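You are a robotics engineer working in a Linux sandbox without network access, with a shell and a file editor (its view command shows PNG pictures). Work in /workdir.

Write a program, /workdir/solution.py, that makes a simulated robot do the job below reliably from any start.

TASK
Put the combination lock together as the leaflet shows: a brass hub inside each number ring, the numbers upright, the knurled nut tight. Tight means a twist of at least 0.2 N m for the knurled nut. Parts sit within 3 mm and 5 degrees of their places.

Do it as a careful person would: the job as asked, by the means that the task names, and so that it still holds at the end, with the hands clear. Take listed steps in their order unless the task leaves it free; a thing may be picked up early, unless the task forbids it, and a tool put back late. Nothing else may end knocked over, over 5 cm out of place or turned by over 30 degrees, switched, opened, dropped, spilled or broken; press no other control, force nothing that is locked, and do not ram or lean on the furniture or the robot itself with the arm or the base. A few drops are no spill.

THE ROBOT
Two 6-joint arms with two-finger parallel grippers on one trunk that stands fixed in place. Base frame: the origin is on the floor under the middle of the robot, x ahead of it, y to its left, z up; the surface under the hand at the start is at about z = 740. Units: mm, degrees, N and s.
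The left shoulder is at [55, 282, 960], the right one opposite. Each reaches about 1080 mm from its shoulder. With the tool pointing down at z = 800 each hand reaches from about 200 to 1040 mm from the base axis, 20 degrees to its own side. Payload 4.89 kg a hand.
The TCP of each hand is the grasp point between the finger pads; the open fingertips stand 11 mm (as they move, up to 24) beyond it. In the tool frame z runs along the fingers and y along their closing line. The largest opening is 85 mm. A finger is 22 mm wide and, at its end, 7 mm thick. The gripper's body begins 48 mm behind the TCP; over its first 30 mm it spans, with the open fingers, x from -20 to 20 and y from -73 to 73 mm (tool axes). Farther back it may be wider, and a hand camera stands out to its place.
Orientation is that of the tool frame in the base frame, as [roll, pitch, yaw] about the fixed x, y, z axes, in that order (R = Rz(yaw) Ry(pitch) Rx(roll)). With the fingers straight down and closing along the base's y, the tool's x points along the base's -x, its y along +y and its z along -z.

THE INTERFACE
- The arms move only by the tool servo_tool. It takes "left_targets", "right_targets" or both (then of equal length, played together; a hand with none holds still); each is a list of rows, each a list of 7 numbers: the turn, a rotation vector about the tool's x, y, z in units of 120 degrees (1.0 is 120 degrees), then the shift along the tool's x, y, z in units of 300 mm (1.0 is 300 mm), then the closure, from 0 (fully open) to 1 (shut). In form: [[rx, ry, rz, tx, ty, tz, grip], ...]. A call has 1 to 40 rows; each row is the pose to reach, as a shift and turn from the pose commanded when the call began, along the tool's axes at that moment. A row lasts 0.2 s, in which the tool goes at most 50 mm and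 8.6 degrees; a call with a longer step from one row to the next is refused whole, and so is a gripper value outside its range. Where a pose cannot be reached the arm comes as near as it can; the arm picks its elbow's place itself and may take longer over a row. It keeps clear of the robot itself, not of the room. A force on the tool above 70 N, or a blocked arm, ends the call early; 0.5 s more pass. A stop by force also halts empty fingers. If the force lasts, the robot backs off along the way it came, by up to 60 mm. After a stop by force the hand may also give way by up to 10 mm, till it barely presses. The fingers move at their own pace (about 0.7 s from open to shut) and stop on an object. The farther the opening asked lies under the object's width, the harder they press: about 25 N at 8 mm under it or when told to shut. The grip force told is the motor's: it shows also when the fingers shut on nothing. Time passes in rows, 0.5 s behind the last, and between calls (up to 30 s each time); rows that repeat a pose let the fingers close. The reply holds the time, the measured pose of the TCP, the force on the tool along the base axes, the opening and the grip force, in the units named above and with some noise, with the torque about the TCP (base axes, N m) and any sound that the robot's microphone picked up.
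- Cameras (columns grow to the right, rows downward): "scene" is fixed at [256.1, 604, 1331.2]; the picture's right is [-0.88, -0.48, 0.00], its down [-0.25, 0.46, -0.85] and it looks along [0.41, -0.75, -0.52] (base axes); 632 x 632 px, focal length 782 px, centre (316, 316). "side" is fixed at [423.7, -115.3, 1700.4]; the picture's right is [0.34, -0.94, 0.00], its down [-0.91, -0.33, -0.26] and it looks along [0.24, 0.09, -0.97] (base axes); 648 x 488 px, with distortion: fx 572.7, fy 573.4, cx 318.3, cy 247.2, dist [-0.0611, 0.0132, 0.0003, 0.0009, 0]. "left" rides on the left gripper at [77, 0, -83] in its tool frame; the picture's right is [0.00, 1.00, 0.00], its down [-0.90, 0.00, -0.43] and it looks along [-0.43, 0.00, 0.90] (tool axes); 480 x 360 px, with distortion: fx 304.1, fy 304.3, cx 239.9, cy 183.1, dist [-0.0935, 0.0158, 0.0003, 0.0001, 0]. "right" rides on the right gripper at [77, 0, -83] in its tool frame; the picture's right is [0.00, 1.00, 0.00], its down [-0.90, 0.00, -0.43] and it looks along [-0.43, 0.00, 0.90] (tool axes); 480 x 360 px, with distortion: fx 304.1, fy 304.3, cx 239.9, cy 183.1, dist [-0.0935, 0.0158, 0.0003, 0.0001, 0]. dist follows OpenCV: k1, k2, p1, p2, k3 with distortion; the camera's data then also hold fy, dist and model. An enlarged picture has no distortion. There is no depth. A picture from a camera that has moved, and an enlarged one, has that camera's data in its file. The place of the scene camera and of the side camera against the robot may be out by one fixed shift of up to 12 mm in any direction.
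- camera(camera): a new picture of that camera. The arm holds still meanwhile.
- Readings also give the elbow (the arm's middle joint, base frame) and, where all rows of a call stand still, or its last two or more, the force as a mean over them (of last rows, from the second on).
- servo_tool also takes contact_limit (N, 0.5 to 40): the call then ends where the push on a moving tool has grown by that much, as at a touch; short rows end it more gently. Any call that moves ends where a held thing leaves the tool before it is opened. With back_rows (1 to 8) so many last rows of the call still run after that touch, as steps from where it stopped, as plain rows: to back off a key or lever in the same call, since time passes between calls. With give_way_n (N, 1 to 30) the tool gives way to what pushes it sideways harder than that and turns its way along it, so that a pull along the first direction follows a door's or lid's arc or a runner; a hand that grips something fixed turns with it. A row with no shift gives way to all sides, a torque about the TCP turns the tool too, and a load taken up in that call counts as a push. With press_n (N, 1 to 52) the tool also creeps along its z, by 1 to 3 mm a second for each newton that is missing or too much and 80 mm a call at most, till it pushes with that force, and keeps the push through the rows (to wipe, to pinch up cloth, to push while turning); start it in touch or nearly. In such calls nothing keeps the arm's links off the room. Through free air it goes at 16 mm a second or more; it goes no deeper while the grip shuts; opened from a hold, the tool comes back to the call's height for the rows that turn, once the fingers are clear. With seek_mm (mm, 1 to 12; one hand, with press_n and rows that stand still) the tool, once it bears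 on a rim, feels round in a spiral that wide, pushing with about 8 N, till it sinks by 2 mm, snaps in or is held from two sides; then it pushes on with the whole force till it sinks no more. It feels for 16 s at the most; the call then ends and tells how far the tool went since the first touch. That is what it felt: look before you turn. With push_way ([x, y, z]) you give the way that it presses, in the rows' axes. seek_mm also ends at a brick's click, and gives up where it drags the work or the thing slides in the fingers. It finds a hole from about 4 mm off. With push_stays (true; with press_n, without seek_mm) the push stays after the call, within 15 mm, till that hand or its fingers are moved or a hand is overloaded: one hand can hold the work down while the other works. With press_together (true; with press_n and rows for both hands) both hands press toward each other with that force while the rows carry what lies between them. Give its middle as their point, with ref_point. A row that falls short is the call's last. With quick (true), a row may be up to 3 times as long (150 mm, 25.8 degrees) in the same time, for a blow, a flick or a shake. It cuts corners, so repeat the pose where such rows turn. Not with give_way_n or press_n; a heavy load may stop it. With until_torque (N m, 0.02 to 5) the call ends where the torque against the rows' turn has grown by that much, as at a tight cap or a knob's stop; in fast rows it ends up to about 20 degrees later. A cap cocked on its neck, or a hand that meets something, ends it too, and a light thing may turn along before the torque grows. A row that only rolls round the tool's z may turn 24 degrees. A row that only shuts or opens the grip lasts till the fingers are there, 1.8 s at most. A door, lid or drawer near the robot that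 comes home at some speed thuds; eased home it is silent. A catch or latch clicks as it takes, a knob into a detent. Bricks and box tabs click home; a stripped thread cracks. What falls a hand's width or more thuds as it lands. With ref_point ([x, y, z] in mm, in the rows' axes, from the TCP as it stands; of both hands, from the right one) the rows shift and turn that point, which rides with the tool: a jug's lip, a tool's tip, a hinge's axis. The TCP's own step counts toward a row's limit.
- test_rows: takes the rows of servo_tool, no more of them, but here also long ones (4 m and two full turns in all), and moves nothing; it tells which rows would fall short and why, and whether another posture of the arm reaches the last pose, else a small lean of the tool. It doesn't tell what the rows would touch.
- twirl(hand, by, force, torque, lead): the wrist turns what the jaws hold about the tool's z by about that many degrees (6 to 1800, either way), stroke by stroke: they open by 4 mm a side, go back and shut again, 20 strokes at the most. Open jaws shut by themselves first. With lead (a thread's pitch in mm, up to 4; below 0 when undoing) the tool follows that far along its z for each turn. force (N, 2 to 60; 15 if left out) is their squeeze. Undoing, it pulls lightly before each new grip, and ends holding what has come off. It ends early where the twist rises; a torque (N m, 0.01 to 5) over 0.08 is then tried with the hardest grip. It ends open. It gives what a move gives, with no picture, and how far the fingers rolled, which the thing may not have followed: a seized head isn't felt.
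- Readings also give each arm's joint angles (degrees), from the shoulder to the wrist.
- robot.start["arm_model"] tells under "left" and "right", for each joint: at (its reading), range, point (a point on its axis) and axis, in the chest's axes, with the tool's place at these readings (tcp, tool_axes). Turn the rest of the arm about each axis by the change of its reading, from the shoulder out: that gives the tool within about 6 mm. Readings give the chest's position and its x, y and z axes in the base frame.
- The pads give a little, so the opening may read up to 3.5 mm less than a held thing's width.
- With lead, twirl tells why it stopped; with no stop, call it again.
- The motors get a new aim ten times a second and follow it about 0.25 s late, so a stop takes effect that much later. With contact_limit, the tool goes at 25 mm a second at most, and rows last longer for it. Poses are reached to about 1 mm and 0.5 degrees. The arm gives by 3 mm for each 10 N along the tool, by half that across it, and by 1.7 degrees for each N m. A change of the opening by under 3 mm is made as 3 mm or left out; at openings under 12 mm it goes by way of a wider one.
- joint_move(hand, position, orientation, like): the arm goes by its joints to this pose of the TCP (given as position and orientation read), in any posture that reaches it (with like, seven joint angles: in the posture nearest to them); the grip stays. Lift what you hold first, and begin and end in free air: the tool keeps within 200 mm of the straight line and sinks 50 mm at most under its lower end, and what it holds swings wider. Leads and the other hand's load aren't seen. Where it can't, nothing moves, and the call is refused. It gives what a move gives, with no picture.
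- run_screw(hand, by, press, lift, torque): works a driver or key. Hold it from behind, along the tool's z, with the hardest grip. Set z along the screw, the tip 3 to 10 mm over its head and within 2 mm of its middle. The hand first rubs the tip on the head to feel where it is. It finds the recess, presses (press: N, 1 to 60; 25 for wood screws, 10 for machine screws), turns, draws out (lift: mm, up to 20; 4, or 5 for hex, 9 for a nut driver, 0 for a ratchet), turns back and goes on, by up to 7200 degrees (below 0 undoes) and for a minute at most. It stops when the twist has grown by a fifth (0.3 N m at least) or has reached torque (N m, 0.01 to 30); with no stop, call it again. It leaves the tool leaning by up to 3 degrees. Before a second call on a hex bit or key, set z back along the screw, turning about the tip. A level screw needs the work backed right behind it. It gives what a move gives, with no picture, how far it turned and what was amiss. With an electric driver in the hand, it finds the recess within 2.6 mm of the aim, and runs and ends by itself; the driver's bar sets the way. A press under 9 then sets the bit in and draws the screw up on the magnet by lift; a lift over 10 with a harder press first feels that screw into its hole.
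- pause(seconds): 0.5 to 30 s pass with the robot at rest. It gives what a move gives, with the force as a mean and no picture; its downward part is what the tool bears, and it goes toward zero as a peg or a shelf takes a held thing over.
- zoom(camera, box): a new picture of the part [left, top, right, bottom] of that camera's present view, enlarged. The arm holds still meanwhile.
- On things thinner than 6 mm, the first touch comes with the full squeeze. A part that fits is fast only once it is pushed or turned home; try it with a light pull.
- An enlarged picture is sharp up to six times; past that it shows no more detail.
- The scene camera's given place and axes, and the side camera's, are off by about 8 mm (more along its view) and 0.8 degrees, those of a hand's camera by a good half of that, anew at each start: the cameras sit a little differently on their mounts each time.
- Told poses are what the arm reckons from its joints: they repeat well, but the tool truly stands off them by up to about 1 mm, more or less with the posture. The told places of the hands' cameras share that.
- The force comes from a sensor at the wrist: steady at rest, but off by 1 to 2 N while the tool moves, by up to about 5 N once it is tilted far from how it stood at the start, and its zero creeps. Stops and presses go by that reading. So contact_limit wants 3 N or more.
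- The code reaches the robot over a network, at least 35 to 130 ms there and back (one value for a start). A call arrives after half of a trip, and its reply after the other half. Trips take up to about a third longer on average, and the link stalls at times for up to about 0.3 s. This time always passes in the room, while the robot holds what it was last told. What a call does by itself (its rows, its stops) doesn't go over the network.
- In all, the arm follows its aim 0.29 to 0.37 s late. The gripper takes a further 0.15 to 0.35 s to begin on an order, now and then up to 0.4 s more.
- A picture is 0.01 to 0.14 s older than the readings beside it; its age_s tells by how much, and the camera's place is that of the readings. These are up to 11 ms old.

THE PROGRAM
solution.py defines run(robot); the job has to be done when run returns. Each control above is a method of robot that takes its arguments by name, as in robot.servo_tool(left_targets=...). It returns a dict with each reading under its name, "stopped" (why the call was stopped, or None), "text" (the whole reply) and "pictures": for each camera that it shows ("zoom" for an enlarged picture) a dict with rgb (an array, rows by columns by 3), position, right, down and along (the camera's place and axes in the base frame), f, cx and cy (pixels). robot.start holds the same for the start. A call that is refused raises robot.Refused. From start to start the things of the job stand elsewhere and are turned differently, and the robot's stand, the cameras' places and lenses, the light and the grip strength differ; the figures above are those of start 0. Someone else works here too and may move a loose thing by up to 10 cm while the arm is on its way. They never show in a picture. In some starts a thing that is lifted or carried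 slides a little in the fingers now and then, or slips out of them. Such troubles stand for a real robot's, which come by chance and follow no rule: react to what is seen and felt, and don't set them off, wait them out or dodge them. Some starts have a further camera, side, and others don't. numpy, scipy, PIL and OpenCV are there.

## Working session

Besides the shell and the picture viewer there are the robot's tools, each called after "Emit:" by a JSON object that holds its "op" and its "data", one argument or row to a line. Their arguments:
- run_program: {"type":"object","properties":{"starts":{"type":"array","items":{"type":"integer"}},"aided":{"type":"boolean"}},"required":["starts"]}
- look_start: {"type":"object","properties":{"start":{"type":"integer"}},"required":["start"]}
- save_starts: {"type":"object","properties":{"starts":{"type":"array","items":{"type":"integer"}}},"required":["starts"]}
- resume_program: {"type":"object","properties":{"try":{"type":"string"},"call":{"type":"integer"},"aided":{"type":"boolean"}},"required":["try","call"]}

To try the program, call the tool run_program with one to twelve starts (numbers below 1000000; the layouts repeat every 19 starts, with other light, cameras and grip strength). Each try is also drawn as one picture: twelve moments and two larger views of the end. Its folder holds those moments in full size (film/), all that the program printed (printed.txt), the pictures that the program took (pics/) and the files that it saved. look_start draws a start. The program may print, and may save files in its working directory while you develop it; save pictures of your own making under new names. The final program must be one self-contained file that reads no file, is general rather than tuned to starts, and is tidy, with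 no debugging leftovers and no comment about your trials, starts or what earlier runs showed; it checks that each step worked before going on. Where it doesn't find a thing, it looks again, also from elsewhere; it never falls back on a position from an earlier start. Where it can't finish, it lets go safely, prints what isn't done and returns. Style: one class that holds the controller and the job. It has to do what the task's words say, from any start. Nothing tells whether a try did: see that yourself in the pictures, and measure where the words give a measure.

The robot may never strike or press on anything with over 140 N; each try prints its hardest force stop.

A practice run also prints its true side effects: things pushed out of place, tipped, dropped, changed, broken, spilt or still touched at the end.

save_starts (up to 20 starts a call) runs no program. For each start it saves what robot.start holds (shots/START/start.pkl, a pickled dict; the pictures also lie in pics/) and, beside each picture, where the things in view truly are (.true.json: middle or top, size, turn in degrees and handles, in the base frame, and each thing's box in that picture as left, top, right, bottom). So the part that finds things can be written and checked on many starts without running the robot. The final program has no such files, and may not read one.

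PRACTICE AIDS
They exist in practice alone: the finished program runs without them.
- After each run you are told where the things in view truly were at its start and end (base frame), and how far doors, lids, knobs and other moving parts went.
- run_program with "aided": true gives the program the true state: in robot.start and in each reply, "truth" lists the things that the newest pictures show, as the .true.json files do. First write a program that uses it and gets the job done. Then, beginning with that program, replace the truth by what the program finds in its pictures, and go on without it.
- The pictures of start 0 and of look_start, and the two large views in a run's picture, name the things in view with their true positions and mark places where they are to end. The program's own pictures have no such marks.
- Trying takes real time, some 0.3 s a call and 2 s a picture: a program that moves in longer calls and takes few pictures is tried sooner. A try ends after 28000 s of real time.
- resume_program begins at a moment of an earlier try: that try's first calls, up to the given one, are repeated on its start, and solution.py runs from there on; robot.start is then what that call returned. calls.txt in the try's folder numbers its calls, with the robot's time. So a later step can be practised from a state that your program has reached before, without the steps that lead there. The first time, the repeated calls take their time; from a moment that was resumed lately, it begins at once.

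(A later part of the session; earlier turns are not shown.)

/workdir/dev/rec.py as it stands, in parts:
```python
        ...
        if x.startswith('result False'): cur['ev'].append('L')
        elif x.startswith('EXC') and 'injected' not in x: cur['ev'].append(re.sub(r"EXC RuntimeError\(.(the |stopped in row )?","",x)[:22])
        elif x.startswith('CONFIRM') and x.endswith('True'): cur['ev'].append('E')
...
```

Emit:
{"op": "run_program", "data": {
  "starts": [5,9,14,17,18]
}}

```text
start 5: the program ran to its end; ended at 775 s after 247 calls; force stops 0; side effects: none; picture: runs/027_start5/film.png
truly, at the start (base frame, mm): brass hub middle [647.0, 37.0, 754.0], turned 29.0 degrees; number ring middle [705.0, -77.0, 754.0], turned -177.0 degrees; brass hub middle [782.0, -145.0, 745.0], turned -97.0 degrees; number ring middle [746.0, 38.0, 754.0], turned 171.0 degrees; brass hub middle [695.0, 85.0, 754.0], turned 106.0 degrees; number ring middle [625.0, -123.0, 754.0], turned -161.0 degrees; brass hub middle [714.0, -148.0, 754.0], turned -80.0 degrees; number ring middle [695.0, 174.0, 754.0], turned 83.0 degrees; thrust washer middle [570.0, 55.0, 759.0], turned -90.0 degrees; end collar middle [487.0, -84.0, 746.0], turned 103.0 degrees; knurled nut middle [490.0, 135.0, 747.0], turned -101.0 degrees; lock barrel middle [665.0, -20.0, 808.0], turned -90.0 degrees; yellow t-shirt middle [723.0, -471.0, 772.0], its own corners (two of the hem, then the upper outer ends) [[644.0, -475.0, 741.0], [716.0, -467.0, 741.0], [772.0, -569.0, 741.0], [668.0, -394.0, 741.0]], the middle of its top edge [807.0, -493.0, 745.0], 20% lying open; lock board middle [650.0, -20.0, 757.0], turned -90.0 degrees
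truly, at the end (base frame, mm): brass hub middle [647.0, 37.0, 754.0], turned 29.0 degrees; number ring middle [705.0, -77.0, 754.0], turned -177.0 degrees; brass hub middle [782.0, -145.0, 745.0], turned -97.0 degrees; number ring middle [746.0, 38.0, 754.0], turned 171.0 degrees; brass hub middle [695.0, 85.0, 754.0], turned 106.0 degrees; number ring middle [625.0, -123.0, 754.0], turned -161.0 degrees; brass hub middle [714.0, -148.0, 754.0], turned -80.0 degrees; number ring middle [695.0, 174.0, 754.0], turned 83.0 degrees; thrust washer middle [702.0, -4.0, 750.0], turned -92.0 degrees; end collar middle [487.0, -84.0, 746.0], turned 103.0 degrees; knurled nut middle [490.0, 135.0, 747.0], turned -101.0 degrees; lock barrel middle [665.0, -20.0, 808.0], turned -90.0 degrees; lock board middle [650.0, -20.0, 757.0], turned -90.0 degrees; lock leaflet middle [921.0, -48.0, 873.0], turned -89.0 degrees; yellow t-shirt middle [723.0, -471.0, 772.0], its own corners (two of the hem, then the upper outer ends) [[644.0, -475.0, 741.0], [716.0, -467.0, 741.0], [772.0, -569.0, 741.0], [668.0, -394.0, 741.0]], the middle of its top edge [807.0, -493.0, 745.0], 20% lying open; new gear middle [590.0, -750.0, 767.0], turned -90.0 degrees
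Trouble: no washer was found that can be gripped.
Trouble: no washer was found that can be gripped.
Trouble: no washer was found that can be gripped.
Trouble: no washer was found that can be gripped.
Trouble: no washer was found that can be gripped.
Trouble: no washer was found that can be gripped.

start 9: the program ran to its end; ended at 1452 s after 471 calls; force stops 0; side effects: none; picture: runs/027_start9/film.png
truly, at the start (base frame, mm): brass hub middle [708.0, 15.0, 754.0], turned -72.0 degrees; number ring middle [570.0, -8.0, 754.0], turned 84.0 degrees; brass hub middle [666.0, 25.0, 754.0], turned 64.0 degrees; number ring middle [718.0, 123.0, 754.0], turned -116.0 degrees; brass hub middle [727.0, 183.0, 750.0], turned 114.0 degrees; number ring middle [695.0, 276.0, 754.0], turned 167.0 degrees; brass hub middle [610.0, 218.0, 754.0], turned 58.0 degrees; number ring middle [594.0, 305.0, 754.0], turned 98.0 degrees; thrust washer middle [520.0, 155.0, 759.0], turned -90.0 degrees; end collar middle [374.0, 20.0, 746.0], turned -146.0 degrees; knurled nut middle [517.0, -4.0, 756.0], turned 73.0 degrees; lock leaflet middle [867.0, 164.0, 873.0], turned -91.0 degrees; lock barrel middle [615.0, 80.0, 808.0], turned -90.0 degrees; lock board middle [600.0, 80.0, 757.0], turned -90.0 degrees
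truly, at the end (base frame, mm): brass hub middle [708.0, 15.0, 754.0], turned -72.0 degrees; number ring middle [570.0, -8.0, 754.0], turned 84.0 degrees; brass hub middle [666.0, 25.0, 754.0], turned 64.0 degrees; number ring middle [718.0, 123.0, 754.0], turned -116.0 degrees; brass hub middle [727.0, 184.0, 750.0], turned 110.0 degrees; number ring middle [695.0, 276.0, 754.0], turned 167.0 degrees; brass hub middle [610.0, 218.0, 754.0], turned 58.0 degrees; number ring middle [594.0, 305.0, 754.0], turned 98.0 degrees; thrust washer middle [529.0, -79.0, 750.0], turned 113.0 degrees; end collar middle [374.0, 20.0, 746.0], turned -146.0 degrees; knurled nut middle [517.0, -4.0, 756.0], turned 73.0 degrees; lock barrel middle [615.0, 80.0, 808.0], turned -90.0 degrees; lock board middle [600.0, 80.0, 757.0], turned -90.0 degrees; yellow t-shirt middle [673.0, -371.0, 772.0], its own corners (two of the hem, then the upper outer ends) [[594.0, -375.0, 741.0], [666.0, -367.0, 741.0], [722.0, -469.0, 741.0], [618.0, -294.0, 741.0]], the middle of its top edge [757.0, -393.0, 745.0], 20% lying open; lock leaflet middle [867.0, 164.0, 873.0], turned -91.0 degrees
TIME UP

start 14: the program ran to its end; ended at 1284 s after 394 calls; force stops 0; side effects: none; picture: runs/027_start14/film.png
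truly, at the start (base frame, mm): brass hub middle [780.0, 184.0, 749.0], turned -74.0 degrees; number ring middle [622.0, 60.0, 754.0], turned -21.0 degrees; brass hub middle [731.0, 60.0, 754.0], turned 9.0 degrees; number ring middle [691.0, 218.0, 754.0], turned -155.0 degrees; brass hub middle [756.0, -99.0, 754.0], turned -126.0 degrees; number ring middle [727.0, 281.0, 754.0], turned 45.0 degrees; brass hub middle [792.0, 109.0, 745.0], turned -16.0 degrees; number ring middle [633.0, 358.0, 754.0], turned 2.0 degrees; thrust washer middle [570.0, 205.0, 759.0], turned -90.0 degrees; end collar middle [517.0, 83.0, 751.0], turned 16.0 degrees; knurled nut middle [476.0, 187.0, 747.0], turned -73.0 degrees; lock barrel middle [665.0, 130.0, 808.0], turned -90.0 degrees; yellow t-shirt middle [723.0, -321.0, 772.0], its own corners (two of the hem, then the upper outer ends) [[644.0, -325.0, 741.0], [716.0, -317.0, 741.0], [772.0, -419.0, 741.0], [668.0, -244.0, 741.0]], the middle of its top edge [807.0, -343.0, 745.0], 20% lying open; lock board middle [650.0, 130.0, 757.0], turned -90.0 degrees; lock leaflet middle [921.0, 168.0, 873.0], turned -91.0 degrees
truly, at the end (base frame, mm): brass hub middle [780.0, 184.0, 749.0], turned -74.0 degrees; number ring middle [622.0, 60.0, 754.0], turned -21.0 degrees; brass hub middle [731.0, 60.0, 754.0], turned 9.0 degrees; number ring middle [691.0, 218.0, 754.0], turned -155.0 degrees; brass hub middle [756.0, -99.0, 754.0], turned -126.0 degrees; number ring middle [727.0, 281.0, 754.0], turned 45.0 degrees; brass hub middle [792.0, 109.0, 745.0], turned -16.0 degrees; number ring middle [633.0, 358.0, 754.0], turned 2.0 degrees; thrust washer middle [736.0, 70.0, 758.0], turned -53.0 degrees; end collar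 middle [517.0, 83.0, 751.0], turned 16.0 degrees; knurled nut middle [476.0, 187.0, 747.0], turned -73.0 degrees; lock barrel middle [665.0, 130.0, 808.0], turned -90.0 degrees; new gear middle [590.0, -600.0, 767.0], turned -90.0 degrees; lock leaflet middle [921.0, 168.0, 873.0], turned -91.0 degrees; lock board middle [650.0, 130.0, 757.0], turned -90.0 degrees; yellow t-shirt middle [723.0, -321.0, 772.0], its own corners (two of the hem, then the upper outer ends) [[644.0, -325.0, 741.0], [716.0, -317.0, 741.0], [772.0, -419.0, 741.0], [668.0, -244.0, 741.0]], the middle of its top edge [807.0, -343.0, 745.0], 20% lying open
Trouble: the washer is no longer where it was.
TIME UP

start 17: the program ran to its end; ended at 1303 s after 418 calls; force stops 0; side effects: lk washer is still touched; picture: runs/027_start17/film.png
truly, at the start (base frame, mm): brass hub middle [667.0, -44.0, 754.0], turned -153.0 degrees; number ring middle [662.0, 99.0, 754.0], turned 165.0 degrees; brass hub middle [739.0, -74.0, 745.0], turned 89.0 degrees; number ring middle [717.0, 103.0, 754.0], turned 89.0 degrees; brass hub middle [745.0, 52.0, 745.0], turned -97.0 degrees; number ring middle [598.0, -25.0, 754.0], turned 25.0 degrees; brass hub middle [732.0, -128.0, 750.0], turned 88.0 degrees; number ring middle [748.0, 168.0, 745.0], turned 5.0 degrees; thrust washer middle [520.0, 105.0, 759.0], turned -90.0 degrees; end collar middle [426.0, 190.0, 746.0], turned -40.0 degrees; knurled nut middle [436.0, -1.0, 747.0], turned 148.0 degrees; yellow t-shirt middle [673.0, -421.0, 772.0], its own corners (two of the hem, then the upper outer ends) [[594.0, -425.0, 741.0], [666.0, -417.0, 741.0], [722.0, -519.0, 741.0], [618.0, -344.0, 741.0]], the middle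 of its top edge [757.0, -443.0, 745.0], 20% lying open; lock barrel middle [615.0, 30.0, 808.0], turned -90.0 degrees; lock board middle [600.0, 30.0, 757.0], turned -90.0 degrees; lock leaflet middle [884.0, 30.0, 873.0], turned -90.0 degrees
truly, at the end (base frame, mm): brass hub middle [667.0, -44.0, 754.0], turned -153.0 degrees; number ring middle [670.0, 170.0, 754.0], turned 165.0 degrees; brass hub middle [739.0, -74.0, 745.0], turned 89.0 degrees; number ring middle [717.0, 103.0, 754.0], turned 89.0 degrees; brass hub middle [745.0, 52.0, 745.0], turned -97.0 degrees; number ring middle [598.0, -25.0, 754.0], turned 25.0 degrees; brass hub middle [732.0, -128.0, 750.0], turned 88.0 degrees; number ring middle [748.0, 168.0, 745.0], turned 5.0 degrees; thrust washer middle [573.0, 309.0, 900.0], turned -41.0 degrees; end collar middle [426.0, 190.0, 746.0], turned -40.0 degrees; knurled nut middle [436.0, -1.0, 747.0], turned 148.0 degrees; lock barrel middle [615.0, 30.0, 808.0], turned -90.0 degrees; lock board middle [600.0, 30.0, 757.0], turned -90.0 degrees; yellow t-shirt middle [673.0, -421.0, 772.0], its own corners (two of the hem, then the upper outer ends) [[594.0, -425.0, 741.0], [666.0, -417.0, 741.0], [722.0, -519.0, 741.0], [618.0, -344.0, 741.0]], the middle of its top edge [757.0, -443.0, 745.0], 20% lying open; new gear middle [540.0, -700.0, 767.0], turned -90.0 degrees; lock leaflet middle [884.0, 30.0, 873.0], turned -90.0 degrees
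Trouble: the fingers missed the washer.
Trouble: the fingers missed the washer.
Trouble: the fingers missed the washer.
Trouble: the fingers missed the washer.

start 18: the program ran to its end; ended at 1211 s after 427 calls; force stops 0; side effects: none; picture: runs/027_start18/film.png
truly, at the start (base frame, mm): brass hub middle [614.0, 151.0, 754.0], turned -106.0 degrees; number ring middle [670.0, 89.0, 754.0], turned 166.0 degrees; brass hub middle [747.0, -48.0, 754.0], turned -5.0 degrees; number ring middle [767.0, 76.0, 754.0], turned -62.0 degrees; brass hub middle [804.0, -163.0, 745.0], turned -65.0 degrees; number ring middle [681.0, 188.0, 754.0], turned 75.0 degrees; brass hub middle [719.0, -154.0, 754.0], turned -161.0 degrees; number ring middle [777.0, 213.0, 752.0], turned 83.0 degrees; thrust washer middle [570.0, 105.0, 759.0], turned -90.0 degrees; end collar middle [551.0, -226.0, 755.0], turned 37.0 degrees; knurled nut middle [484.0, -96.0, 747.0], turned 39.0 degrees; lock barrel middle [665.0, 30.0, 808.0], turned -90.0 degrees; lock board middle [650.0, 30.0, 757.0], turned -90.0 degrees
truly, at the end (base frame, mm): brass hub middle [614.0, 151.0, 754.0], turned -106.0 degrees; number ring middle [670.0, 89.0, 754.0], turned 166.0 degrees; brass hub middle [747.0, -48.0, 754.0], turned -5.0 degrees; number ring middle [767.0, 76.0, 754.0], turned -62.0 degrees; brass hub middle [804.0, -163.0, 745.0], turned -65.0 degrees; number ring middle [681.0, 188.0, 754.0], turned 75.0 degrees; brass hub middle [719.0, -154.0, 754.0], turned -161.0 degrees; number ring middle [777.0, 213.0, 752.0], turned 83.0 degrees; thrust washer middle [768.0, 112.0, 750.0], turned -148.0 degrees; end collar middle [551.0, -226.0, 755.0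], turned 37.0 degrees; knurled nut middle [484.0, -96.0, 747.0], turned 39.0 degrees; new gear middle [590.0, -700.0, 767.0], turned -90.0 degrees; yellow t-shirt middle [723.0, -421.0, 772.0], its own corners (two of the hem, then the upper outer ends) [[644.0, -425.0, 741.0], [716.0, -417.0, 741.0], [772.0, -519.0, 741.0], [668.0, -344.0, 741.0]], the middle of its top edge [807.0, -443.0, 745.0], 20% lying open
Trouble: the fingers missed the washer.
Trouble: the fingers missed the washer.
Trouble: the fingers missed the washer.
```

```bash
cd /workdir; for n in 5 9 14 17 18; do echo "== $n"; grep -E "OUTCOME|PUSH|EXC|ASIDE|toss failed" runs/027_start$n/log.txt | grep -v "too flat" | sed -e 's/array(//g; s/  */ /g; s/stopped in row//; s/\(\.[0-9]\)[0-9]*/\1/g' | cut -c1-110; done
```

```text
== 5
[88|175s|217] PUSH washer [-57.4 -20.8] [-0. -0. 1.] right [ 0.0 -1. ] 30 0.0 lean 9.0 tip [-57.4 9.4]
[101|219s|268] PUSH washer [-58.2 -41.5 ] [0.0 0. 1. ] right [-1. -0.0] 30 0.0 lean -9.0 tip [-27.8 -49.5 ]
[121|278s|346] PUSH washer [-64.0 -40.9] [-0.0 -0. 1. ] right [-1. -0.0] 30 0.0 lean -0.0 tip [-33.7 -52.9]
[134|324s|407] PUSH washer [-81.1 -39.6] [-0. 0. 1.] right [-1. -0.0] 46.8 16.0 lean -0.0 tip [-50.8 -39.6]
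[155|373s|449] OUTCOME washer [([-57., -21.]), [-0., 0., 1.]))] True 229
[163|403s|528] EXC no washer was found that can be gripped
[163|403s|528] OUTCOME washer [([52., 16.]), [-0., -0., 1.]))] False 30
== 9
[91|186s|212] PUSH washer [56.7 46.5] [0. 0.0 1. ] left [-0. 1.] 30 0.0 lean -9.0 tip [60.7 16.1]
[104|226s|257] PUSH washer [56.2 64.1] [-0. 0.0 1. ] left [1. 0.] 30 0.0 lean -9.0 tip [25.9 64.1]
[117|270s|322] PUSH washer [76.4 65.1] [-0.0 0.0 1. ] left [-0. 1.] 30 0.0 lean -0.0 tip [76.4 34.8]
[130|310s|383] PUSH washer [78.0 76.6 ] [0.0 0.0 1. ] left [1. 0.] 30 0.0 lean -0.0 tip [47.6 76.6 ]
[146|366s|455] PUSH washer [87.0 76.6] [-0.0 0.0 1. ] left [1. 0.] 30 0.0 lean -0.0 tip [56.7 76.6]
[159|413s|531] PUSH washer [99.1 76.1] [0. 0. 1.] left [1. 0.] 30 0.0 lean -0.0 tip [68.8 76.1]
[177|481s|617] EXC the fingers missed the washer
[189|527s|683] EXC the fingers missed the washer
[206|598s|795] OUTCOME washer [([57., 46.]), [ 0., -0., 1.]))] True 442
[215|628s|881] PUSH washer [-59.3 -4.2] [0. 0. 1.] left [ 0. -1.] 30 0.0 lean 9.0 tip [-59.3 26.1]
[228|678s|955] PUSH washer [-60.2 -25.0] [0. 0. 1.] left [ 0. -1.] 30 0.0 lean 9.0 tip [-60.2 5.2]
[241|726s|1031] PUSH washer [-61.3 -46.1] [0.0 0. 1. ] left [-1. -0.] 30 0.0 lean -0.0 tip [-30.9 -50.1]
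[255|779s|1106] PUSH washer [-75.1 -46.4] [0. 0. 1.] left [-1. -0.] 30 0.0 lean -0.0 tip [-44.8 -50.4]
[268|829s|1166] PUSH washer [-91.7 -47.4] [0. 0. 1.] left [-1. -0.] 30 0.0 lean -0.0 tip [-61.4 -47.4]
[287|886s|1257] PUSH washer [-100.8 -47.8] [0. 0. 1.] left [-1. -0.] 30 0.0 lean -0.0 tip [-70.5 -47.8]
[317|960s|1310] OUTCOME washer [([-60., -4.]), [0., 0., 1.]))] True 361
[326|988s|1373] PUSH washer [-57.3 -10.5] [-0. 0. 1.] left [ 0. -1.] 30 0.0 lean 9.0 tip [-57.3 19.7]
[339|1033s|1422] PUSH washer [-57.8 -31.8] [-0. 0. 1.] left [ 0. -1.] 30 0.0 lean 9.0 tip [-57.8 -1.4]
[352|1075s|1472] PUSH washer [-58.1 -52.6] [0. 0. 1.] left [-1. -0.] 30 0.0 lean -0.0 tip [-27.8 -52.6]
[365|1118s|1531] PUSH washer [-78.7 -52.9] [-0. 0.0 1. ] left [-1. -0.] 30 0.0 lean -0.0 tip [-48.3 -52.9]
[379|1172s|1591] PUSH washer [-89.8 -54.2] [0. 0. 1.] left [-1. -0.] 30 0.0 lean -0.0 tip [-59.5 -54.2]
[397|1238s|1662] EXC the fingers missed the washer
[412|1279s|1714] EXC  5 (left hand): the held thing left the tool; the commanded pose is now the measured one
[428|1323s|1765] EXC the fingers missed the washer
[443|1372s|1820] EXC the fingers missed the washer
[458|1414s|1859] OUTCOME washer [([-58., -11.]), [0., 0., 1.]))] True 454
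[471|1451s|1902] PUSH washer [ -69.1 -159.6] [-0. 0. 1.] right [-1. -0.] 58.8 16.0 lean -0.0 tip [ -38.8 -159.
== 14
[85|186s|232] PUSH washer [ 54.0 -24.8] [0.0 0.0 1. ] left [-0. -1.] 30 0.0 lean -9.0 tip [62.0 5.4]
[101|244s|323] PUSH washer [ 54.0 -35.2] [ 0.0 -0. 1. ] left [-0. -1.] 30 0.0 lean -9.0 tip [62.0 -4.8]
[123|327s|418] OUTCOME washer [([ 54., -25.]), [0., 0., 1.]))] True 173
[124|328s|419] toss failed  3 (left hand): the held thing left the tool; the commanded pose is now the measure
[272|844s|1311] EXC no washer was found that can be gripped
[272|844s|1311] OUTCOME washer [] False 518
== 17
[102|209s|224] ASIDE ring
[118|251s|280] PUSH washer [28.9 60.8] [ 0. -0. 1.] left [1. 0.] 30 0.0 lean -9.0 tip [-1.3 60.8]
[132|295s|331] PUSH washer [45.2 61.8] [0.0 0.0 1. ] left [1. 0.] 30 0.0 lean -9.0 tip [14.9 61.8]
[145|330s|386] PUSH washer [62.7 63.7] [-0.0 0.0 1. ] left [0. 1.] 30 0.0 lean -0.0 tip [62.7 33.4]
[158|367s|439] PUSH washer [63.0 76.5] [-0.0 0.0 1. ] left [0. 1.] 30 0.0 lean -0.0 tip [63.0 46.1]
[171|406s|492] PUSH washer [64.4 99.4] [ 0. -0. 1.] left [1. 0.] 30 0.0 lean -0.0 tip [34.1 99.4]
[189|463s|563] EXC the fingers missed the washer
[201|496s|613] EXC the fingers missed the washer
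[213|534s|671] EXC the fingers missed the washer
[225|574s|730] EXC the fingers missed the washer
[225|574s|730] OUTCOME washer [([29., 61.]), [ 0., -0., 1.]))] False 427
[313|918s|1301] PUSH washer [-16.0 55.4 ] [ 0.0 -0.0 1. ] left [-1. 0.] 30 0.0 lean -9.0 tip [14.2 55.4 ]
[326|964s|1360] EXC the washer is hemmed in
[326|964s|1394] PUSH washer [-36.2 54.4] [-0. -0.0 1. ] left [0.5 0.8] 45 0.0 lean 20.0 tip [-54.8 30.2]
[336|1016s|1428] EXC the washer was hemmed in and was pushed clear
[347|1056s|1476] EXC the fingers missed the washer
[359|1098s|1529] EXC the fingers missed the washer
[382|1182s|1636] EXC the fingers missed the washer
[394|1227s|1698] EXC the fingers missed the washer
[401|1245s|1733] PUSH washer [-24.0 80.9] [-0. 0. 1.] left [0. 1.] 197.0 16.0 lean -9.0 tip [-24.0 50.6]
[418|1303s|1775] OUTCOME washer [([-16., 56.]), [ 0., -0., 1.]))] True 417
== 18
[105|217s|273] PUSH washer [85.0 1.2] [0. 0. 1.] left [0. 1.] 30 0.0 lean -9.0 tip [ 85.0 -29.0]
[118|261s|335] PUSH washer [83.5 19.9] [0.0 0. 1. ] left [0. 1.] 30 0.0 lean -9.0 tip [ 83.5 -10.3]
[131|300s|393] PUSH washer [83.1 38.9] [0.0 0. 1. ] left [0. 1.] 30 0.0 lean -9.0 tip [83.1 8.6 ]
[144|341s|453] PUSH washer [81.3 57.1] [0.0 0. 1. ] left [0. 1.] 30 0.0 lean -0.0 tip [81.3 26.8]
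[157|381s|518] PUSH washer [82.0 75.1] [0.0 0. 1. ] left [0. 1.] 30 0.0 lean -0.0 tip [82.0 44.8 ]
[173|428s|592] PUSH washer [82.2 80.7] [ 0.0 -0. 1. ] left [1. 0.] 30 0.0 lean -20.0 tip [51.9 84.7]
[186|474s|653] PUSH washer [97.1 77.9] [ 0. -0. 1.] left [0. 1.] 30 0.0 lean -0.0 tip [85.1 47.6]
[199|512s|712] PUSH washer [98.3 94.9] [0.0 0. 1. ] left [1. 0.] 29.6 16.0 lean -0.0 tip [67.9 94.9]
[219|578s|803] EXC the fingers missed the washer
[231|615s|866] EXC the fingers missed the washer
[231|615s|866] OUTCOME washer [] False 429
[281|765s|1070] toss failed  9 (left hand): the held thing left the tool; the commanded pose is now the measur
[288|781s|1117] PUSH washer [59.8 38.0] [0.0 0. 1. ] left [0. 1.] 30 0.0 lean -20.0 tip [59.8 7.7]
[301|823s|1181] PUSH washer [60.4 52.1] [-0.0 -0. 1. ] left [0. 1.] 30 0.0 lean -9.0 tip [60.4 21.8]
[314|864s|1242] PUSH washer [58.5 71.1] [-0.0 0. 1. ] left [0. 1.] 30 0.0 lean -0.0 tip [58.5 40.8]
[330|910s|1305] PUSH washer [59.8 80.2] [-0.0 0. 1. ] left [1. 0.] 30 0.0 lean -0.0 tip [29.5 96.2]
[346|959s|1373] PUSH washer [69.0 79.5] [0.0 0. 1. ] left [1. 0.] 30 0.0 lean -0.0 tip [38.7 95.5]
[359|1003s|1426] PUSH washer [82.7 75.5] [0.0 0. 1. ] left [0. 1.] 30 0.0 lean -0.0 tip [82.7 45.1]
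[375|1048s|1484] PUSH washer [84.0 84.6] [ 0.0 -0. 1. ] left [1. 0.] 30 0.0 lean -0.0 tip [53.7 84.6]
[391|1099s|1550] PUSH washer [93.9 84.2] [ 0.0 -0. 1. ] left [1. 0.] 30 0.0 lean -0.0 tip [63.6 84.2]
[407|1145s|1605] PUSH washer [101.5 84.0] [ 0. -0. 1.] left [1. 0.] 30 0.0 lean -0.0 tip [71.2 84.0]
[425|1206s|1668] EXC the fingers missed the washer
[425|1206s|1668] OUTCOME washer [] False 443
```

```bash
cd /workdir && wc -l dev/main.py dev/main_v4.py && cat dev/ed.py && grep -n "nudge\|(way, 30)" dev/main.py
```

```text
  1254 dev/main.py
  1196 dev/main_v4.py
  2450 total
P='/workdir/dev/main.py'
s=open(P).read()
def rep(a,b,n=1):
    global s
    assert s.count(a)==n,(s.count(a),a)
    s=s.replace(a,b)
def between(a,b,new):
    global s
    i=s.index(a); j=s.index(b,i) if b else len(s)
    s=s[:i]+new+s[j:]
def save():
    import ast; ast.parse(s); open(P,'w').write(s)
911:        Where the fork has no room, shut fingers nudge it a short way first.
917:        pushes += [(way, 30) for way, _, _ in pushes if way @ (part.centre - self.tip) > -10]
```

```bash
cd /workdir && sed -n 1,420p dev/main.py
```

```text
"""Puts the combination lock together: four hubs and rings, washer, collar and knurled nut.

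Every part, and the barrel too, is a turned shape. Its outline is fitted to the edges in
enlarged hand-camera pictures, which gives its place on the bench, in the fingers and on
the spindle. Units are mm, degrees, N and N m.
"""
from functools import lru_cache
from itertools import product
from types import SimpleNamespace

import cv2
import numpy as np
from scipy.ndimage import gaussian_filter1d, map_coordinates
from scipy.optimize import least_squares
from scipy.spatial import cKDTree
from scipy.spatial.transform import Rotation

UP = np.array([0.0, 0.0, 1.0])
HANDS = {"left": 1, "right": -1}

# Outer radius, outer and inner radius of the flat face, bore radius, height.
SHAPES = {
    "hub": (10.4, 9.5, 7.15, 6.37, 11.0),
    "ring": (18.0, 17.2, 11.95, 10.95, 11.0),
    "washer": (16.33, 16.33, 6.74, 6.74, 1.9),
    "collar": (18.0, 17.2, 7.42, 6.4, 12.0),
    "nut": (13.9, 13.0, 6.12, 5.3, 14.0),
}
# The leaflet's order, with the height of each part's seat over the barrel's shoulder.
STEPS = [(kind, 11.0 * level) for level in range(4) for kind in ("hub", "ring")]
STEPS += [("washer", 44.0), ("collar", 46.0), ("nut", 58.0)]
ONE_WAY_UP = ("ring", "nut")

SPINDLE_LENGTH = 69.0
BOARD_SIZE = np.array([240.0, 540.0])
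BOARD_THICKNESS = 9.0
TIP_OVER_BOARD = 118.5
TABLE_Z = 740.0
LEAFLET_WIDTH, LEAFLET_DEPTH, LEAFLET_HEIGHT = 420.0, 193.0, 265.0
THREAD_PITCH = 1.5
NUT_TORQUE = 0.36

FULL_OPENING = 85.0
FINGER_ROOM = 9.0
FORK_OPENING = 16.0
MAX_LEAN, MAX_YAW = 45.0, 112.0
NEAREST_X = 270.0
# What it costs a grasp to keep only so many times the hand's least clearance.
SLACK_COSTS = {2.5: 0.0, 1.2: 1.0, 0.5: 4.0}
FAINT_FIT, POOR_FIT, FAIR_FIT, SURE_FIT = 0.18, 0.34, 0.42, 0.58
ATTEMPTS, PATIENCE_S = 16, 1500.0
TROUBLES = (RuntimeError, ValueError, cv2.error)


class LockAssembler:
    """The controller of both arms and the job that they do."""

    def __init__(self, robot):
        self.robot = robot
        self.reading = dict(robot.start)
        self.aim = {hand: self.pose(hand) for hand in HANDS}
        self.opening = {hand: FULL_OPENING for hand in HANDS}
        self.lens = {hand: self.read_lens(hand) for hand in HANDS}
        self.mount = {hand: np.zeros(6) for hand in HANDS}
        self.active = None
        self.held = None
        self.tip = None
        self.tip_z = {hand: TABLE_Z + BOARD_THICKNESS + TIP_OVER_BOARD for hand in HANDS}
        self.board_axes = np.eye(2)
        self.leaflet = None
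        self.washer_bar = None
        self.parts = []
        self.bad_grasps = []
        self.done = 0
        self.maybe_on_spindle = False

    # ------------------------------------------------------------------ geometry

    @staticmethod
    def unit(v):
        return v / np.linalg.norm(v, axis=-1, keepdims=True)

    @staticmethod
    def turn(rotvec):
        return Rotation.from_rotvec(rotvec, degrees=True).as_matrix()

    @staticmethod
    def rotvec(matrix):
        return Rotation.from_matrix(matrix).as_rotvec(degrees=True)

    @staticmethod
    def angle(a, b):
        return np.degrees(np.arccos(np.clip(a @ b, -1, 1)))

    def frame(self, axis):
        """Axes whose third one is the given direction."""
        x = self.unit(np.cross([0, 1, 0] if abs(axis[1]) < 0.9 else [1, 0, 0], axis))
        return np.column_stack([x, np.cross(axis, x), axis])

    def down(self, yaw=0.0, lean=0.0):
        """Tool axes with the fingers down; a positive lean lowers the camera's side."""
        return self.turn(yaw * UP) @ self.turn([0, -lean, 0]) @ np.diag([-1.0, 1.0, -1.0])

    @staticmethod
    def lean_for(axis):
        """The lean of the hand that sets upright an axis given in the tool frame."""
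        return np.degrees(np.arctan2(-axis[0], -axis[2]))

    @staticmethod
    def top_in_hand(kind, axis):
        """A part's upward axis in the tool frame: toward the palm, if either way up will do."""
        return -axis if kind not in ONE_WAY_UP and axis[2] > 0 else axis

    @staticmethod
    def fingertip(opening):
        """How far the fingertips stand beyond the TCP."""
        return np.sqrt(57.15 ** 2 - (opening / 2 - 6.1) ** 2) - 33.15

    # -------------------------------------------------------------------- motion

    def call(self, control, **arguments):
        try:
            reply = getattr(self.robot, control)(**arguments)
        except self.robot.Refused as refusal:
            raise RuntimeError(f"{control} was refused: {refusal}") from refusal
        self.reading.update(reply)
        return reply

    def pose(self, hand):
        axes = Rotation.from_euler("xyz", self.reading[hand + "_orientation"], degrees=True)
        return np.array(self.reading[hand + "_position"], float), axes.as_matrix()

    @staticmethod
    def reaches(hand, position, axes):
        """Whether the arm gets to this pose without stretching its elbow out."""
        wrist = position - 242 * axes[:, 2] - [60, 420 * HANDS[hand], 960]
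        out = np.sqrt(max(wrist[:2] @ wrist[:2] - 137 ** 2, 1))
        heading = np.arctan2(wrist[1], wrist[0]) + HANDS[hand] * np.arctan2(137, out)
        link = np.array([-axes[2, 2], axes[:2, 2] @ [np.cos(heading), np.sin(heading)]])
        span = np.linalg.norm([out, wrist[2]] - 100 * link / np.linalg.norm(link))
        return 250 < span < 800

    def gets_down_to(self, hand, position, axes):
        """Whether the arm reaches a pose on the bench and the way down to it."""
        return all(self.reaches(hand, position + lift * UP, axes) for lift in (0, 155))

    def move(self, hand, position, axes=None, step=45.0, **options):
        """Moves in a straight line. Returns True if a touch that was asked for ended it."""
        start, start_axes = self.aim[hand]
        axes = start_axes if axes is None else axes
        shift = (position - start) @ start_axes
        twist = self.rotvec(start_axes.T @ axes)
        count = np.ceil(max(np.linalg.norm(shift) / step, np.linalg.norm(twist) / 8, 1))
        count = int(min(count, 39))
        closure = float(np.clip(1 - self.opening[hand] / FULL_OPENING, 0, 1))
        rows = [[*(twist * part / 120).tolist(), *(shift * part / 300).tolist(), closure]
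                for part in np.minimum(np.arange(1, count + 2) / count, 1)]
        stopped = self.call("servo_tool", **{hand + "_targets": rows}, **options)["stopped"]
        got, got_axes = self.aim[hand] = self.pose(hand)
        if stopped:
            if options and "as was asked" in stopped:
                return True
            raise RuntimeError(stopped)
        miss, tilt = got - position, self.rotvec(axes.T @ got_axes)
        if np.linalg.norm(miss) > 4 or np.linalg.norm(tilt) > 3:
            raise RuntimeError(f"the {hand} arm fell short of its aim")
        # Each move ends a little off at random, so the readings only trim the known aim.
        self.aim[hand] = position + 0.25 * miss, axes @ self.turn(0.25 * tilt)
        return False

    def set_fingers(self, hand, opening):
        self.opening[hand] = opening
        row = [0.0] * 6 + [float(np.clip(1 - opening / FULL_OPENING, 0, 1))]
        if self.call("servo_tool", **{hand + "_targets": [row] * 2})["stopped"]:
            self.aim[hand] = self.pose(hand)

    def rise(self, hand):
        """Goes straight up until the fingers and what they hold clear the spindle."""
        position = self.aim[hand][0]
        lack = self.tip_z[hand] + 50 - position[2]
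        if lack > 3:
            self.move(hand, position + lack * UP, step=25)

    def travel(self, hand, position, axes):
        """Goes up, across and down, with the other hand out of the way."""
        if self.active not in (None, hand):
            self.park(self.active)
        self.active = hand
        self.rise(hand)
        now, now_axes = self.aim[hand]
        joints = self.reading[hand + "_joint angles"]
        yaw = HANDS[hand] * (joints[-1] - joints[0])
        if abs(yaw - np.degrees(np.arctan2(-axes[0, 1], axes[1, 1]))) > 140:
            # The short way round might wind the wrist up to its stop.
            self.move(hand, now, now_axes @ self.turn(np.clip(yaw, -170, 170) * UP))
        lack = max(self.tip_z[hand] + 50 - position[2], 0)
        self.move(hand, position + lack * UP, axes)
        if lack:
            self.move(hand, position, step=20)

    def park(self, hand):
        self.rise(hand)
        self.move(hand, np.array([430, 470 * HANDS[hand], 1050]), self.down())
        self.active = None

    def hands_for(self, point):
        """The free hands, or the one that holds a part; the handier one first."""
        if self.held:
            return [self.held.hand]
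        return sorted(HANDS, key=lambda hand: -HANDS[hand] * point[1] - 60 * (hand == self.active))

    def view(self, point, height, yaw=0.0, least_lean=0):
        """Brings a hand over a point so that its camera sees it. Returns that hand, if any."""
        for lean, hand in product(range(least_lean, 31, 10), self.hands_for(point)):
            axes = self.down(yaw, lean)
            position = point - height * axes[:, 2]
            if self.reaches(hand, position, axes):
                self.travel(hand, position, axes)
                return hand
        return None

    # ------------------------------------------------------------------ pictures

    def read_lens(self, hand):
        """The hand camera's lens and its given place in the tool frame."""
        picture = self.robot.start["pictures"].get(hand)
        picture = picture or self.call("camera", camera=hand)["pictures"][hand]
        position, axes = self.pose(hand)
        view = np.column_stack([picture[name] for name in ("right", "down", "along")])
        return SimpleNamespace(
            eye=(picture["position"] - position) @ axes, axes=axes.T @ view, f=picture["f"],
            centre=np.array([picture["cx"], picture["cy"]]), bend=picture.get("dist", [0, 0]),
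            size=np.array(picture["rgb"].shape[1::-1], float))

    def shoot(self, hand, point, radius):
        """An enlarged picture of what lies within a radius of a point, with its edges."""
        lens, mount = self.lens[hand], self.mount[hand]
        position, axes = self.pose(hand)
        local = (((point - position) @ axes - lens.eye) @ lens.axes - mount[:3]) @ self.turn(mount[3:])
        slope = local[:2] / local[2]
        spread = slope @ slope
        middle = lens.centre + lens.f * slope * (1 + lens.bend[0] * spread + lens.bend[1] * spread ** 2)
        half = lens.size * np.clip(radius * lens.f / local[2] / lens.size[1], 1 / 12, 1 / 2)
        middle = np.clip(middle, half, lens.size - half)
        box = np.clip([middle - half, middle + half], 0, lens.size).ravel().tolist()
        return self.develop(self.call("zoom", camera=hand, box=box)["pictures"]["zoom"], mount)

    def develop(self, raw, mount):
        given = np.column_stack([raw[name] for name in ("right", "down", "along")])
        given = Rotation.from_matrix(given).as_matrix()
        picture = SimpleNamespace(
            rgb=np.ascontiguousarray(raw["rgb"]), f=raw["f"], centre=np.array([raw["cx"], raw["cy"]]),
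            given_eye=np.array(raw["position"], float), given_axes=given,
            eye=raw["position"] + given @ mount[:3], axes=given @ self.turn(mount[3:]))
        picture.edges, picture.normals, picture.contrast = self.find_edges(picture.rgb)
        return picture

    @staticmethod
    def gradient(rgb, blur):
        """The steepest colour channel's gradient, with dark tones stretched."""
        tones = cv2.GaussianBlur(np.sqrt(rgb.astype(np.float32) + 6), (0, 0), blur)
        gx, gy = cv2.Sobel(tones, -1, 1, 0) / 8, cv2.Sobel(tones, -1, 0, 1) / 8
        channel = (gx * gx + gy * gy).argmax(2)[..., None]
        return [np.take_along_axis(g, channel, 2)[..., 0] for g in (gx, gy)]

    def find_edges(self, rgb):
        """Edge points to a fraction of a pixel, their normals (to the light) and contrast."""
        gx, gy = self.gradient(rgb, 1.0)
        y, x = np.nonzero(cv2.Canny((gx * 1000).astype(np.int16), (gy * 1000).astype(np.int16),
                                    70, 140, L2gradient=True))
        points, normals = np.column_stack([x, y]), self.unit(np.column_stack([gx[y, x], gy[y, x]]))
        before, at, after = [map_coordinates(np.hypot(gx, gy), (points + side * normals).T[::-1], order=1)
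                             for side in (-1, 0, 1)]
        peak = (before - after) / (2 * np.minimum(before + after - 2 * at, -1e-6))
        return points + normals * np.clip(peak, -0.7, 0.7)[:, None], normals, at

    @staticmethod
    def project(picture, points):
        local = (points - picture.eye) @ picture.axes
        return local[..., :2] / local[..., 2:] * picture.f + picture.centre

    @staticmethod
    def to_plane(picture, pixels, z):
        rays = np.insert((pixels - picture.centre) / picture.f, 2, 1, axis=-1) @ picture.axes.T
        return picture.eye + rays * (z - picture.eye[2]) / np.minimum(rays[..., 2:], -0.05)

    def flat_edges(self, picture, z):
        """The picture's edges laid on a level plane: places, normals and lengths there."""
        places = self.to_plane(picture, picture.edges, z)[:, :2]
        along, across = [self.to_plane(picture, picture.edges + step, z)[:, :2] - places
                         for step in (picture.normals[:, ::-1] * [1, -1], picture.normals)]
        normals = self.unit(along[:, ::-1] * [1, -1] + 1e-9)
        normals *= np.sign((normals * across).sum(1))[:, None]
        return places, normals, np.minimum(np.linalg.norm(along, axis=1), 4)

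    # ------------------------------------------------------ fitting turned shapes

    @staticmethod
    def part_profile(kind):
        """The corners (radius, height) of a part's section, about its middle."""
        radius, outer, inner, bore, height = SHAPES[kind]
        top = [(bore, height / 2 - (inner - bore)), (inner, height / 2),
               (outer, height / 2), (radius, height / 2 - (radius - outer))]
        return tuple(dict.fromkeys(top + [(r, -z) for r, z in reversed(top)]))

    def barrel_profile(self):
        """The section of as much of the barrel as is still bare, about the spindle's tip."""
        bare = SPINDLE_LENGTH - STEPS[self.done][1] - 11 * (STEPS[self.done][0] == "ring")
        corners = [(0, 0), (4, 0), (4, -1.5), (5, -2.3), (5, -10.5)]
        if bare > 12:
            corners += [(5.97, -11.8), (5.97, -bare)]
        if not self.done:
            corners += [(18, -bare), (18, -87)]
        return tuple(corners + [(0, corners[-1][1])])

    @staticmethod
    @lru_cache(maxsize=None)
    def solid(profile):
        """A mask of the section's inside, in cells of 0.05 mm, starting 100 mm down."""
        mask = np.zeros((2400, 400), np.uint8)
        cv2.fillPoly(mask, [np.round((np.array(profile) + [0, 100]) * 20).astype(np.int32)], 1)
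        return cv2.erode(mask, np.ones((3, 3), np.uint8)) > 0

    def outline(self, picture, profile, centre, axis, count):
        """Points on the shape's visible edges: in space, in pixels, their normals, lengths."""
        axes = self.frame(axis)
        eye = (picture.eye - centre) @ axes
        around = np.linspace(0, 2 * np.pi, count, endpoint=False)
        spokes = np.column_stack([np.cos(around), np.sin(around), 0 * around])
        away, points, steps = np.hypot(*eye[:2]), [], []
        for (r, z), (next_r, next_z) in zip(profile, profile[1:] + profile[:1]):
            if r > 0:
                points.append(r * spokes + z * UP)
                steps.append(np.cross(UP, spokes) * r * 2 * np.pi / count)
            if r == next_r and z - next_z > 3 and 0 < r < away:
                heights = np.linspace(z, next_z, int((z - next_z) * count / 60))[:, None] * UP
                for side in np.arctan2(eye[1], eye[0]) + np.arccos(r / away) * np.array([-1, 1]):
                    points.append(heights + [r * np.cos(side), r * np.sin(side), 0])
                    steps.append(np.broadcast_to(heights[1] - heights[0], heights.shape))
        points, steps = np.vstack(points), np.vstack(steps)
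        rays = points[:, None] + self.unit(eye - points)[:, None] * np.geomspace(0.4, 70, 26)[:, None]
        rows = np.clip(rays[..., 2] * 20 + 2000.5, 0, 2399).astype(int)
        columns = np.minimum(np.hypot(rays[..., 0], rays[..., 1]) * 20 + 0.5, 399).astype(int)
        seen = ~self.solid(profile)[rows, columns].any(1)
        points = centre + points[seen] @ axes.T
        pixels = self.project(picture, points)
        along = self.project(picture, points + steps[seen] @ axes.T) - pixels + 1e-9
        return points, pixels, self.unit(along[:, ::-1] * [1, -1]), np.linalg.norm(along, axis=1)

    @staticmethod
    def doubled(normals):
        """Directions at twice their angle, so that opposite ones count as the same."""
        x, y = normals.T
        return np.column_stack([x * x - y * y, 2 * x * y])

    def search(self, picture, profile, centre, axes, reach, depths):
        """Slides the outline over the picture; gives (score, centre, axis), best first."""
        distance = np.linalg.norm(centre - picture.eye)
        scale = min(1, 2.6 * distance / picture.f)
        small = SimpleNamespace(eye=picture.eye, axes=picture.axes, f=picture.f * scale,
                                centre=(picture.centre + 0.5) * scale - 0.5)
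        gx, gy = self.gradient(cv2.resize(picture.rgb, None, fx=scale, fy=scale,
                                          interpolation=cv2.INTER_AREA), 0.7)
        field = np.dstack([gx * gx - gy * gy, 2 * gx * gy]) / (gx * gx + gy * gy + 0.04)[..., None]
        border, span, found = 500, int(reach * small.f / distance) + 1, []
        field = cv2.copyMakeBorder(cv2.GaussianBlur(field, (0, 0), 0.7), *[border] * 4, cv2.BORDER_CONSTANT)
        for axis, depth in product(axes, depths):
            guess = centre + self.unit(centre - picture.eye) * depth
            _, pixels, normals, lengths = self.outline(small, profile, guess, axis, 120)
            cells = np.round(pixels).astype(int)
            width, height = np.ptp(cells, axis=0) + 1
            template = np.zeros((height, width, 2), np.float32)
            np.add.at(template, tuple((cells - cells.min(0)).T[::-1]),
                      self.doubled(normals) * lengths[:, None] / lengths.sum())
            x, y = cells.min(0) - span + border
            window = field[max(y, 0):y + height + 2 * span, max(x, 0):x + width + 2 * span]
            if window.shape[:2] == (height + 2 * span, width + 2 * span):
                _, score, _, at = cv2.minMaxLoc(cv2.matchTemplate(window, template, cv2.TM_CCORR))
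                size = (guess - picture.eye) @ picture.axes[:, 2] / small.f
                found.append((score, guess + picture.axes[:, :2] @ np.subtract(at, span) * size, axis))
        return sorted(found, key=lambda entry: -entry[0])

    def refine(self, picture, profile, centre, axis, tilt_play):
        """Pulls the outline onto the edges; the score is the share of it that lies on one."""
        first_axis, scale = axis, picture.f / np.linalg.norm(centre - picture.eye)
        for width in (1, 0.8, 0.6, 0.45, 0.35, 0.25, 0.2, 0.15, 0.12, 0.12):
            gate = max(width * scale, 0.9)
            points, pixels, normals, lengths = self.outline(picture, profile, centre, axis, 300)
            distance, match = cKDTree(np.hstack([pixels, self.doubled(normals) * gate * 1.5])).query(
                np.hstack([picture.edges, self.doubled(picture.normals) * gate * 1.5]),
                distance_upper_bound=gate + 2.5)
            edge = np.flatnonzero(np.isfinite(distance))
            match = match[edge]
            error = ((picture.edges[edge] - pixels[match]) * normals[match]).sum(1)
            keep = (abs(error) < gate) & (abs((picture.normals[edge] * normals[match]).sum(1)) > 0.94)
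            if keep.sum() < 20:
                return SimpleNamespace(centre=centre, axis=axis, score=0.0)
            edge, match, error = edge[keep], match[keep], error[keep]
            hinges = self.frame(axis)[:, :2].T
            motions = [*np.eye(3), *(np.cross(hinge, points[match] - centre) for hinge in hinges)]
            slopes = np.column_stack([
                ((self.project(picture, points[match] + 1e-3 * motion) - pixels[match])
                 * normals[match]).sum(1) * 1e3 for motion in motions])
            closeness = 1 - (error / gate) ** 2
            weights = closeness ** 2 * np.minimum(picture.contrast[edge] / 0.4, 1) / (20 * gate)
            stiffness = np.radians(tilt_play) ** -2
            change = np.linalg.solve(
                slopes.T @ (slopes * weights[:, None]) + np.diag([0.01] * 3 + [stiffness] * 2),
                slopes.T @ (weights * error) + np.r_[0, 0, 0, hinges @ np.cross(axis, first_axis) * stiffness])
            centre = centre + change[:3]
            axis = self.unit(axis + np.cross(change[3:] @ hinges, axis))
        return SimpleNamespace(centre=centre, axis=axis, score=closeness.sum() / lengths.sum())

    def locate(self, picture, profile, centre, axes, reach, depths=(-4, 0, 4), tilt_play=15.0, enough=POOR_FIT):
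        """The best fit of a shape near a guess, or None."""
        fits = [self.refine(picture, profile, guess, axis, tilt_play)
                for _, guess, axis in self.search(picture, profile, centre, axes, reach, depths)[:4]]
        best = max(fits, key=lambda fit: fit.score, default=None)
        return best if best and best.score > enough else None
```

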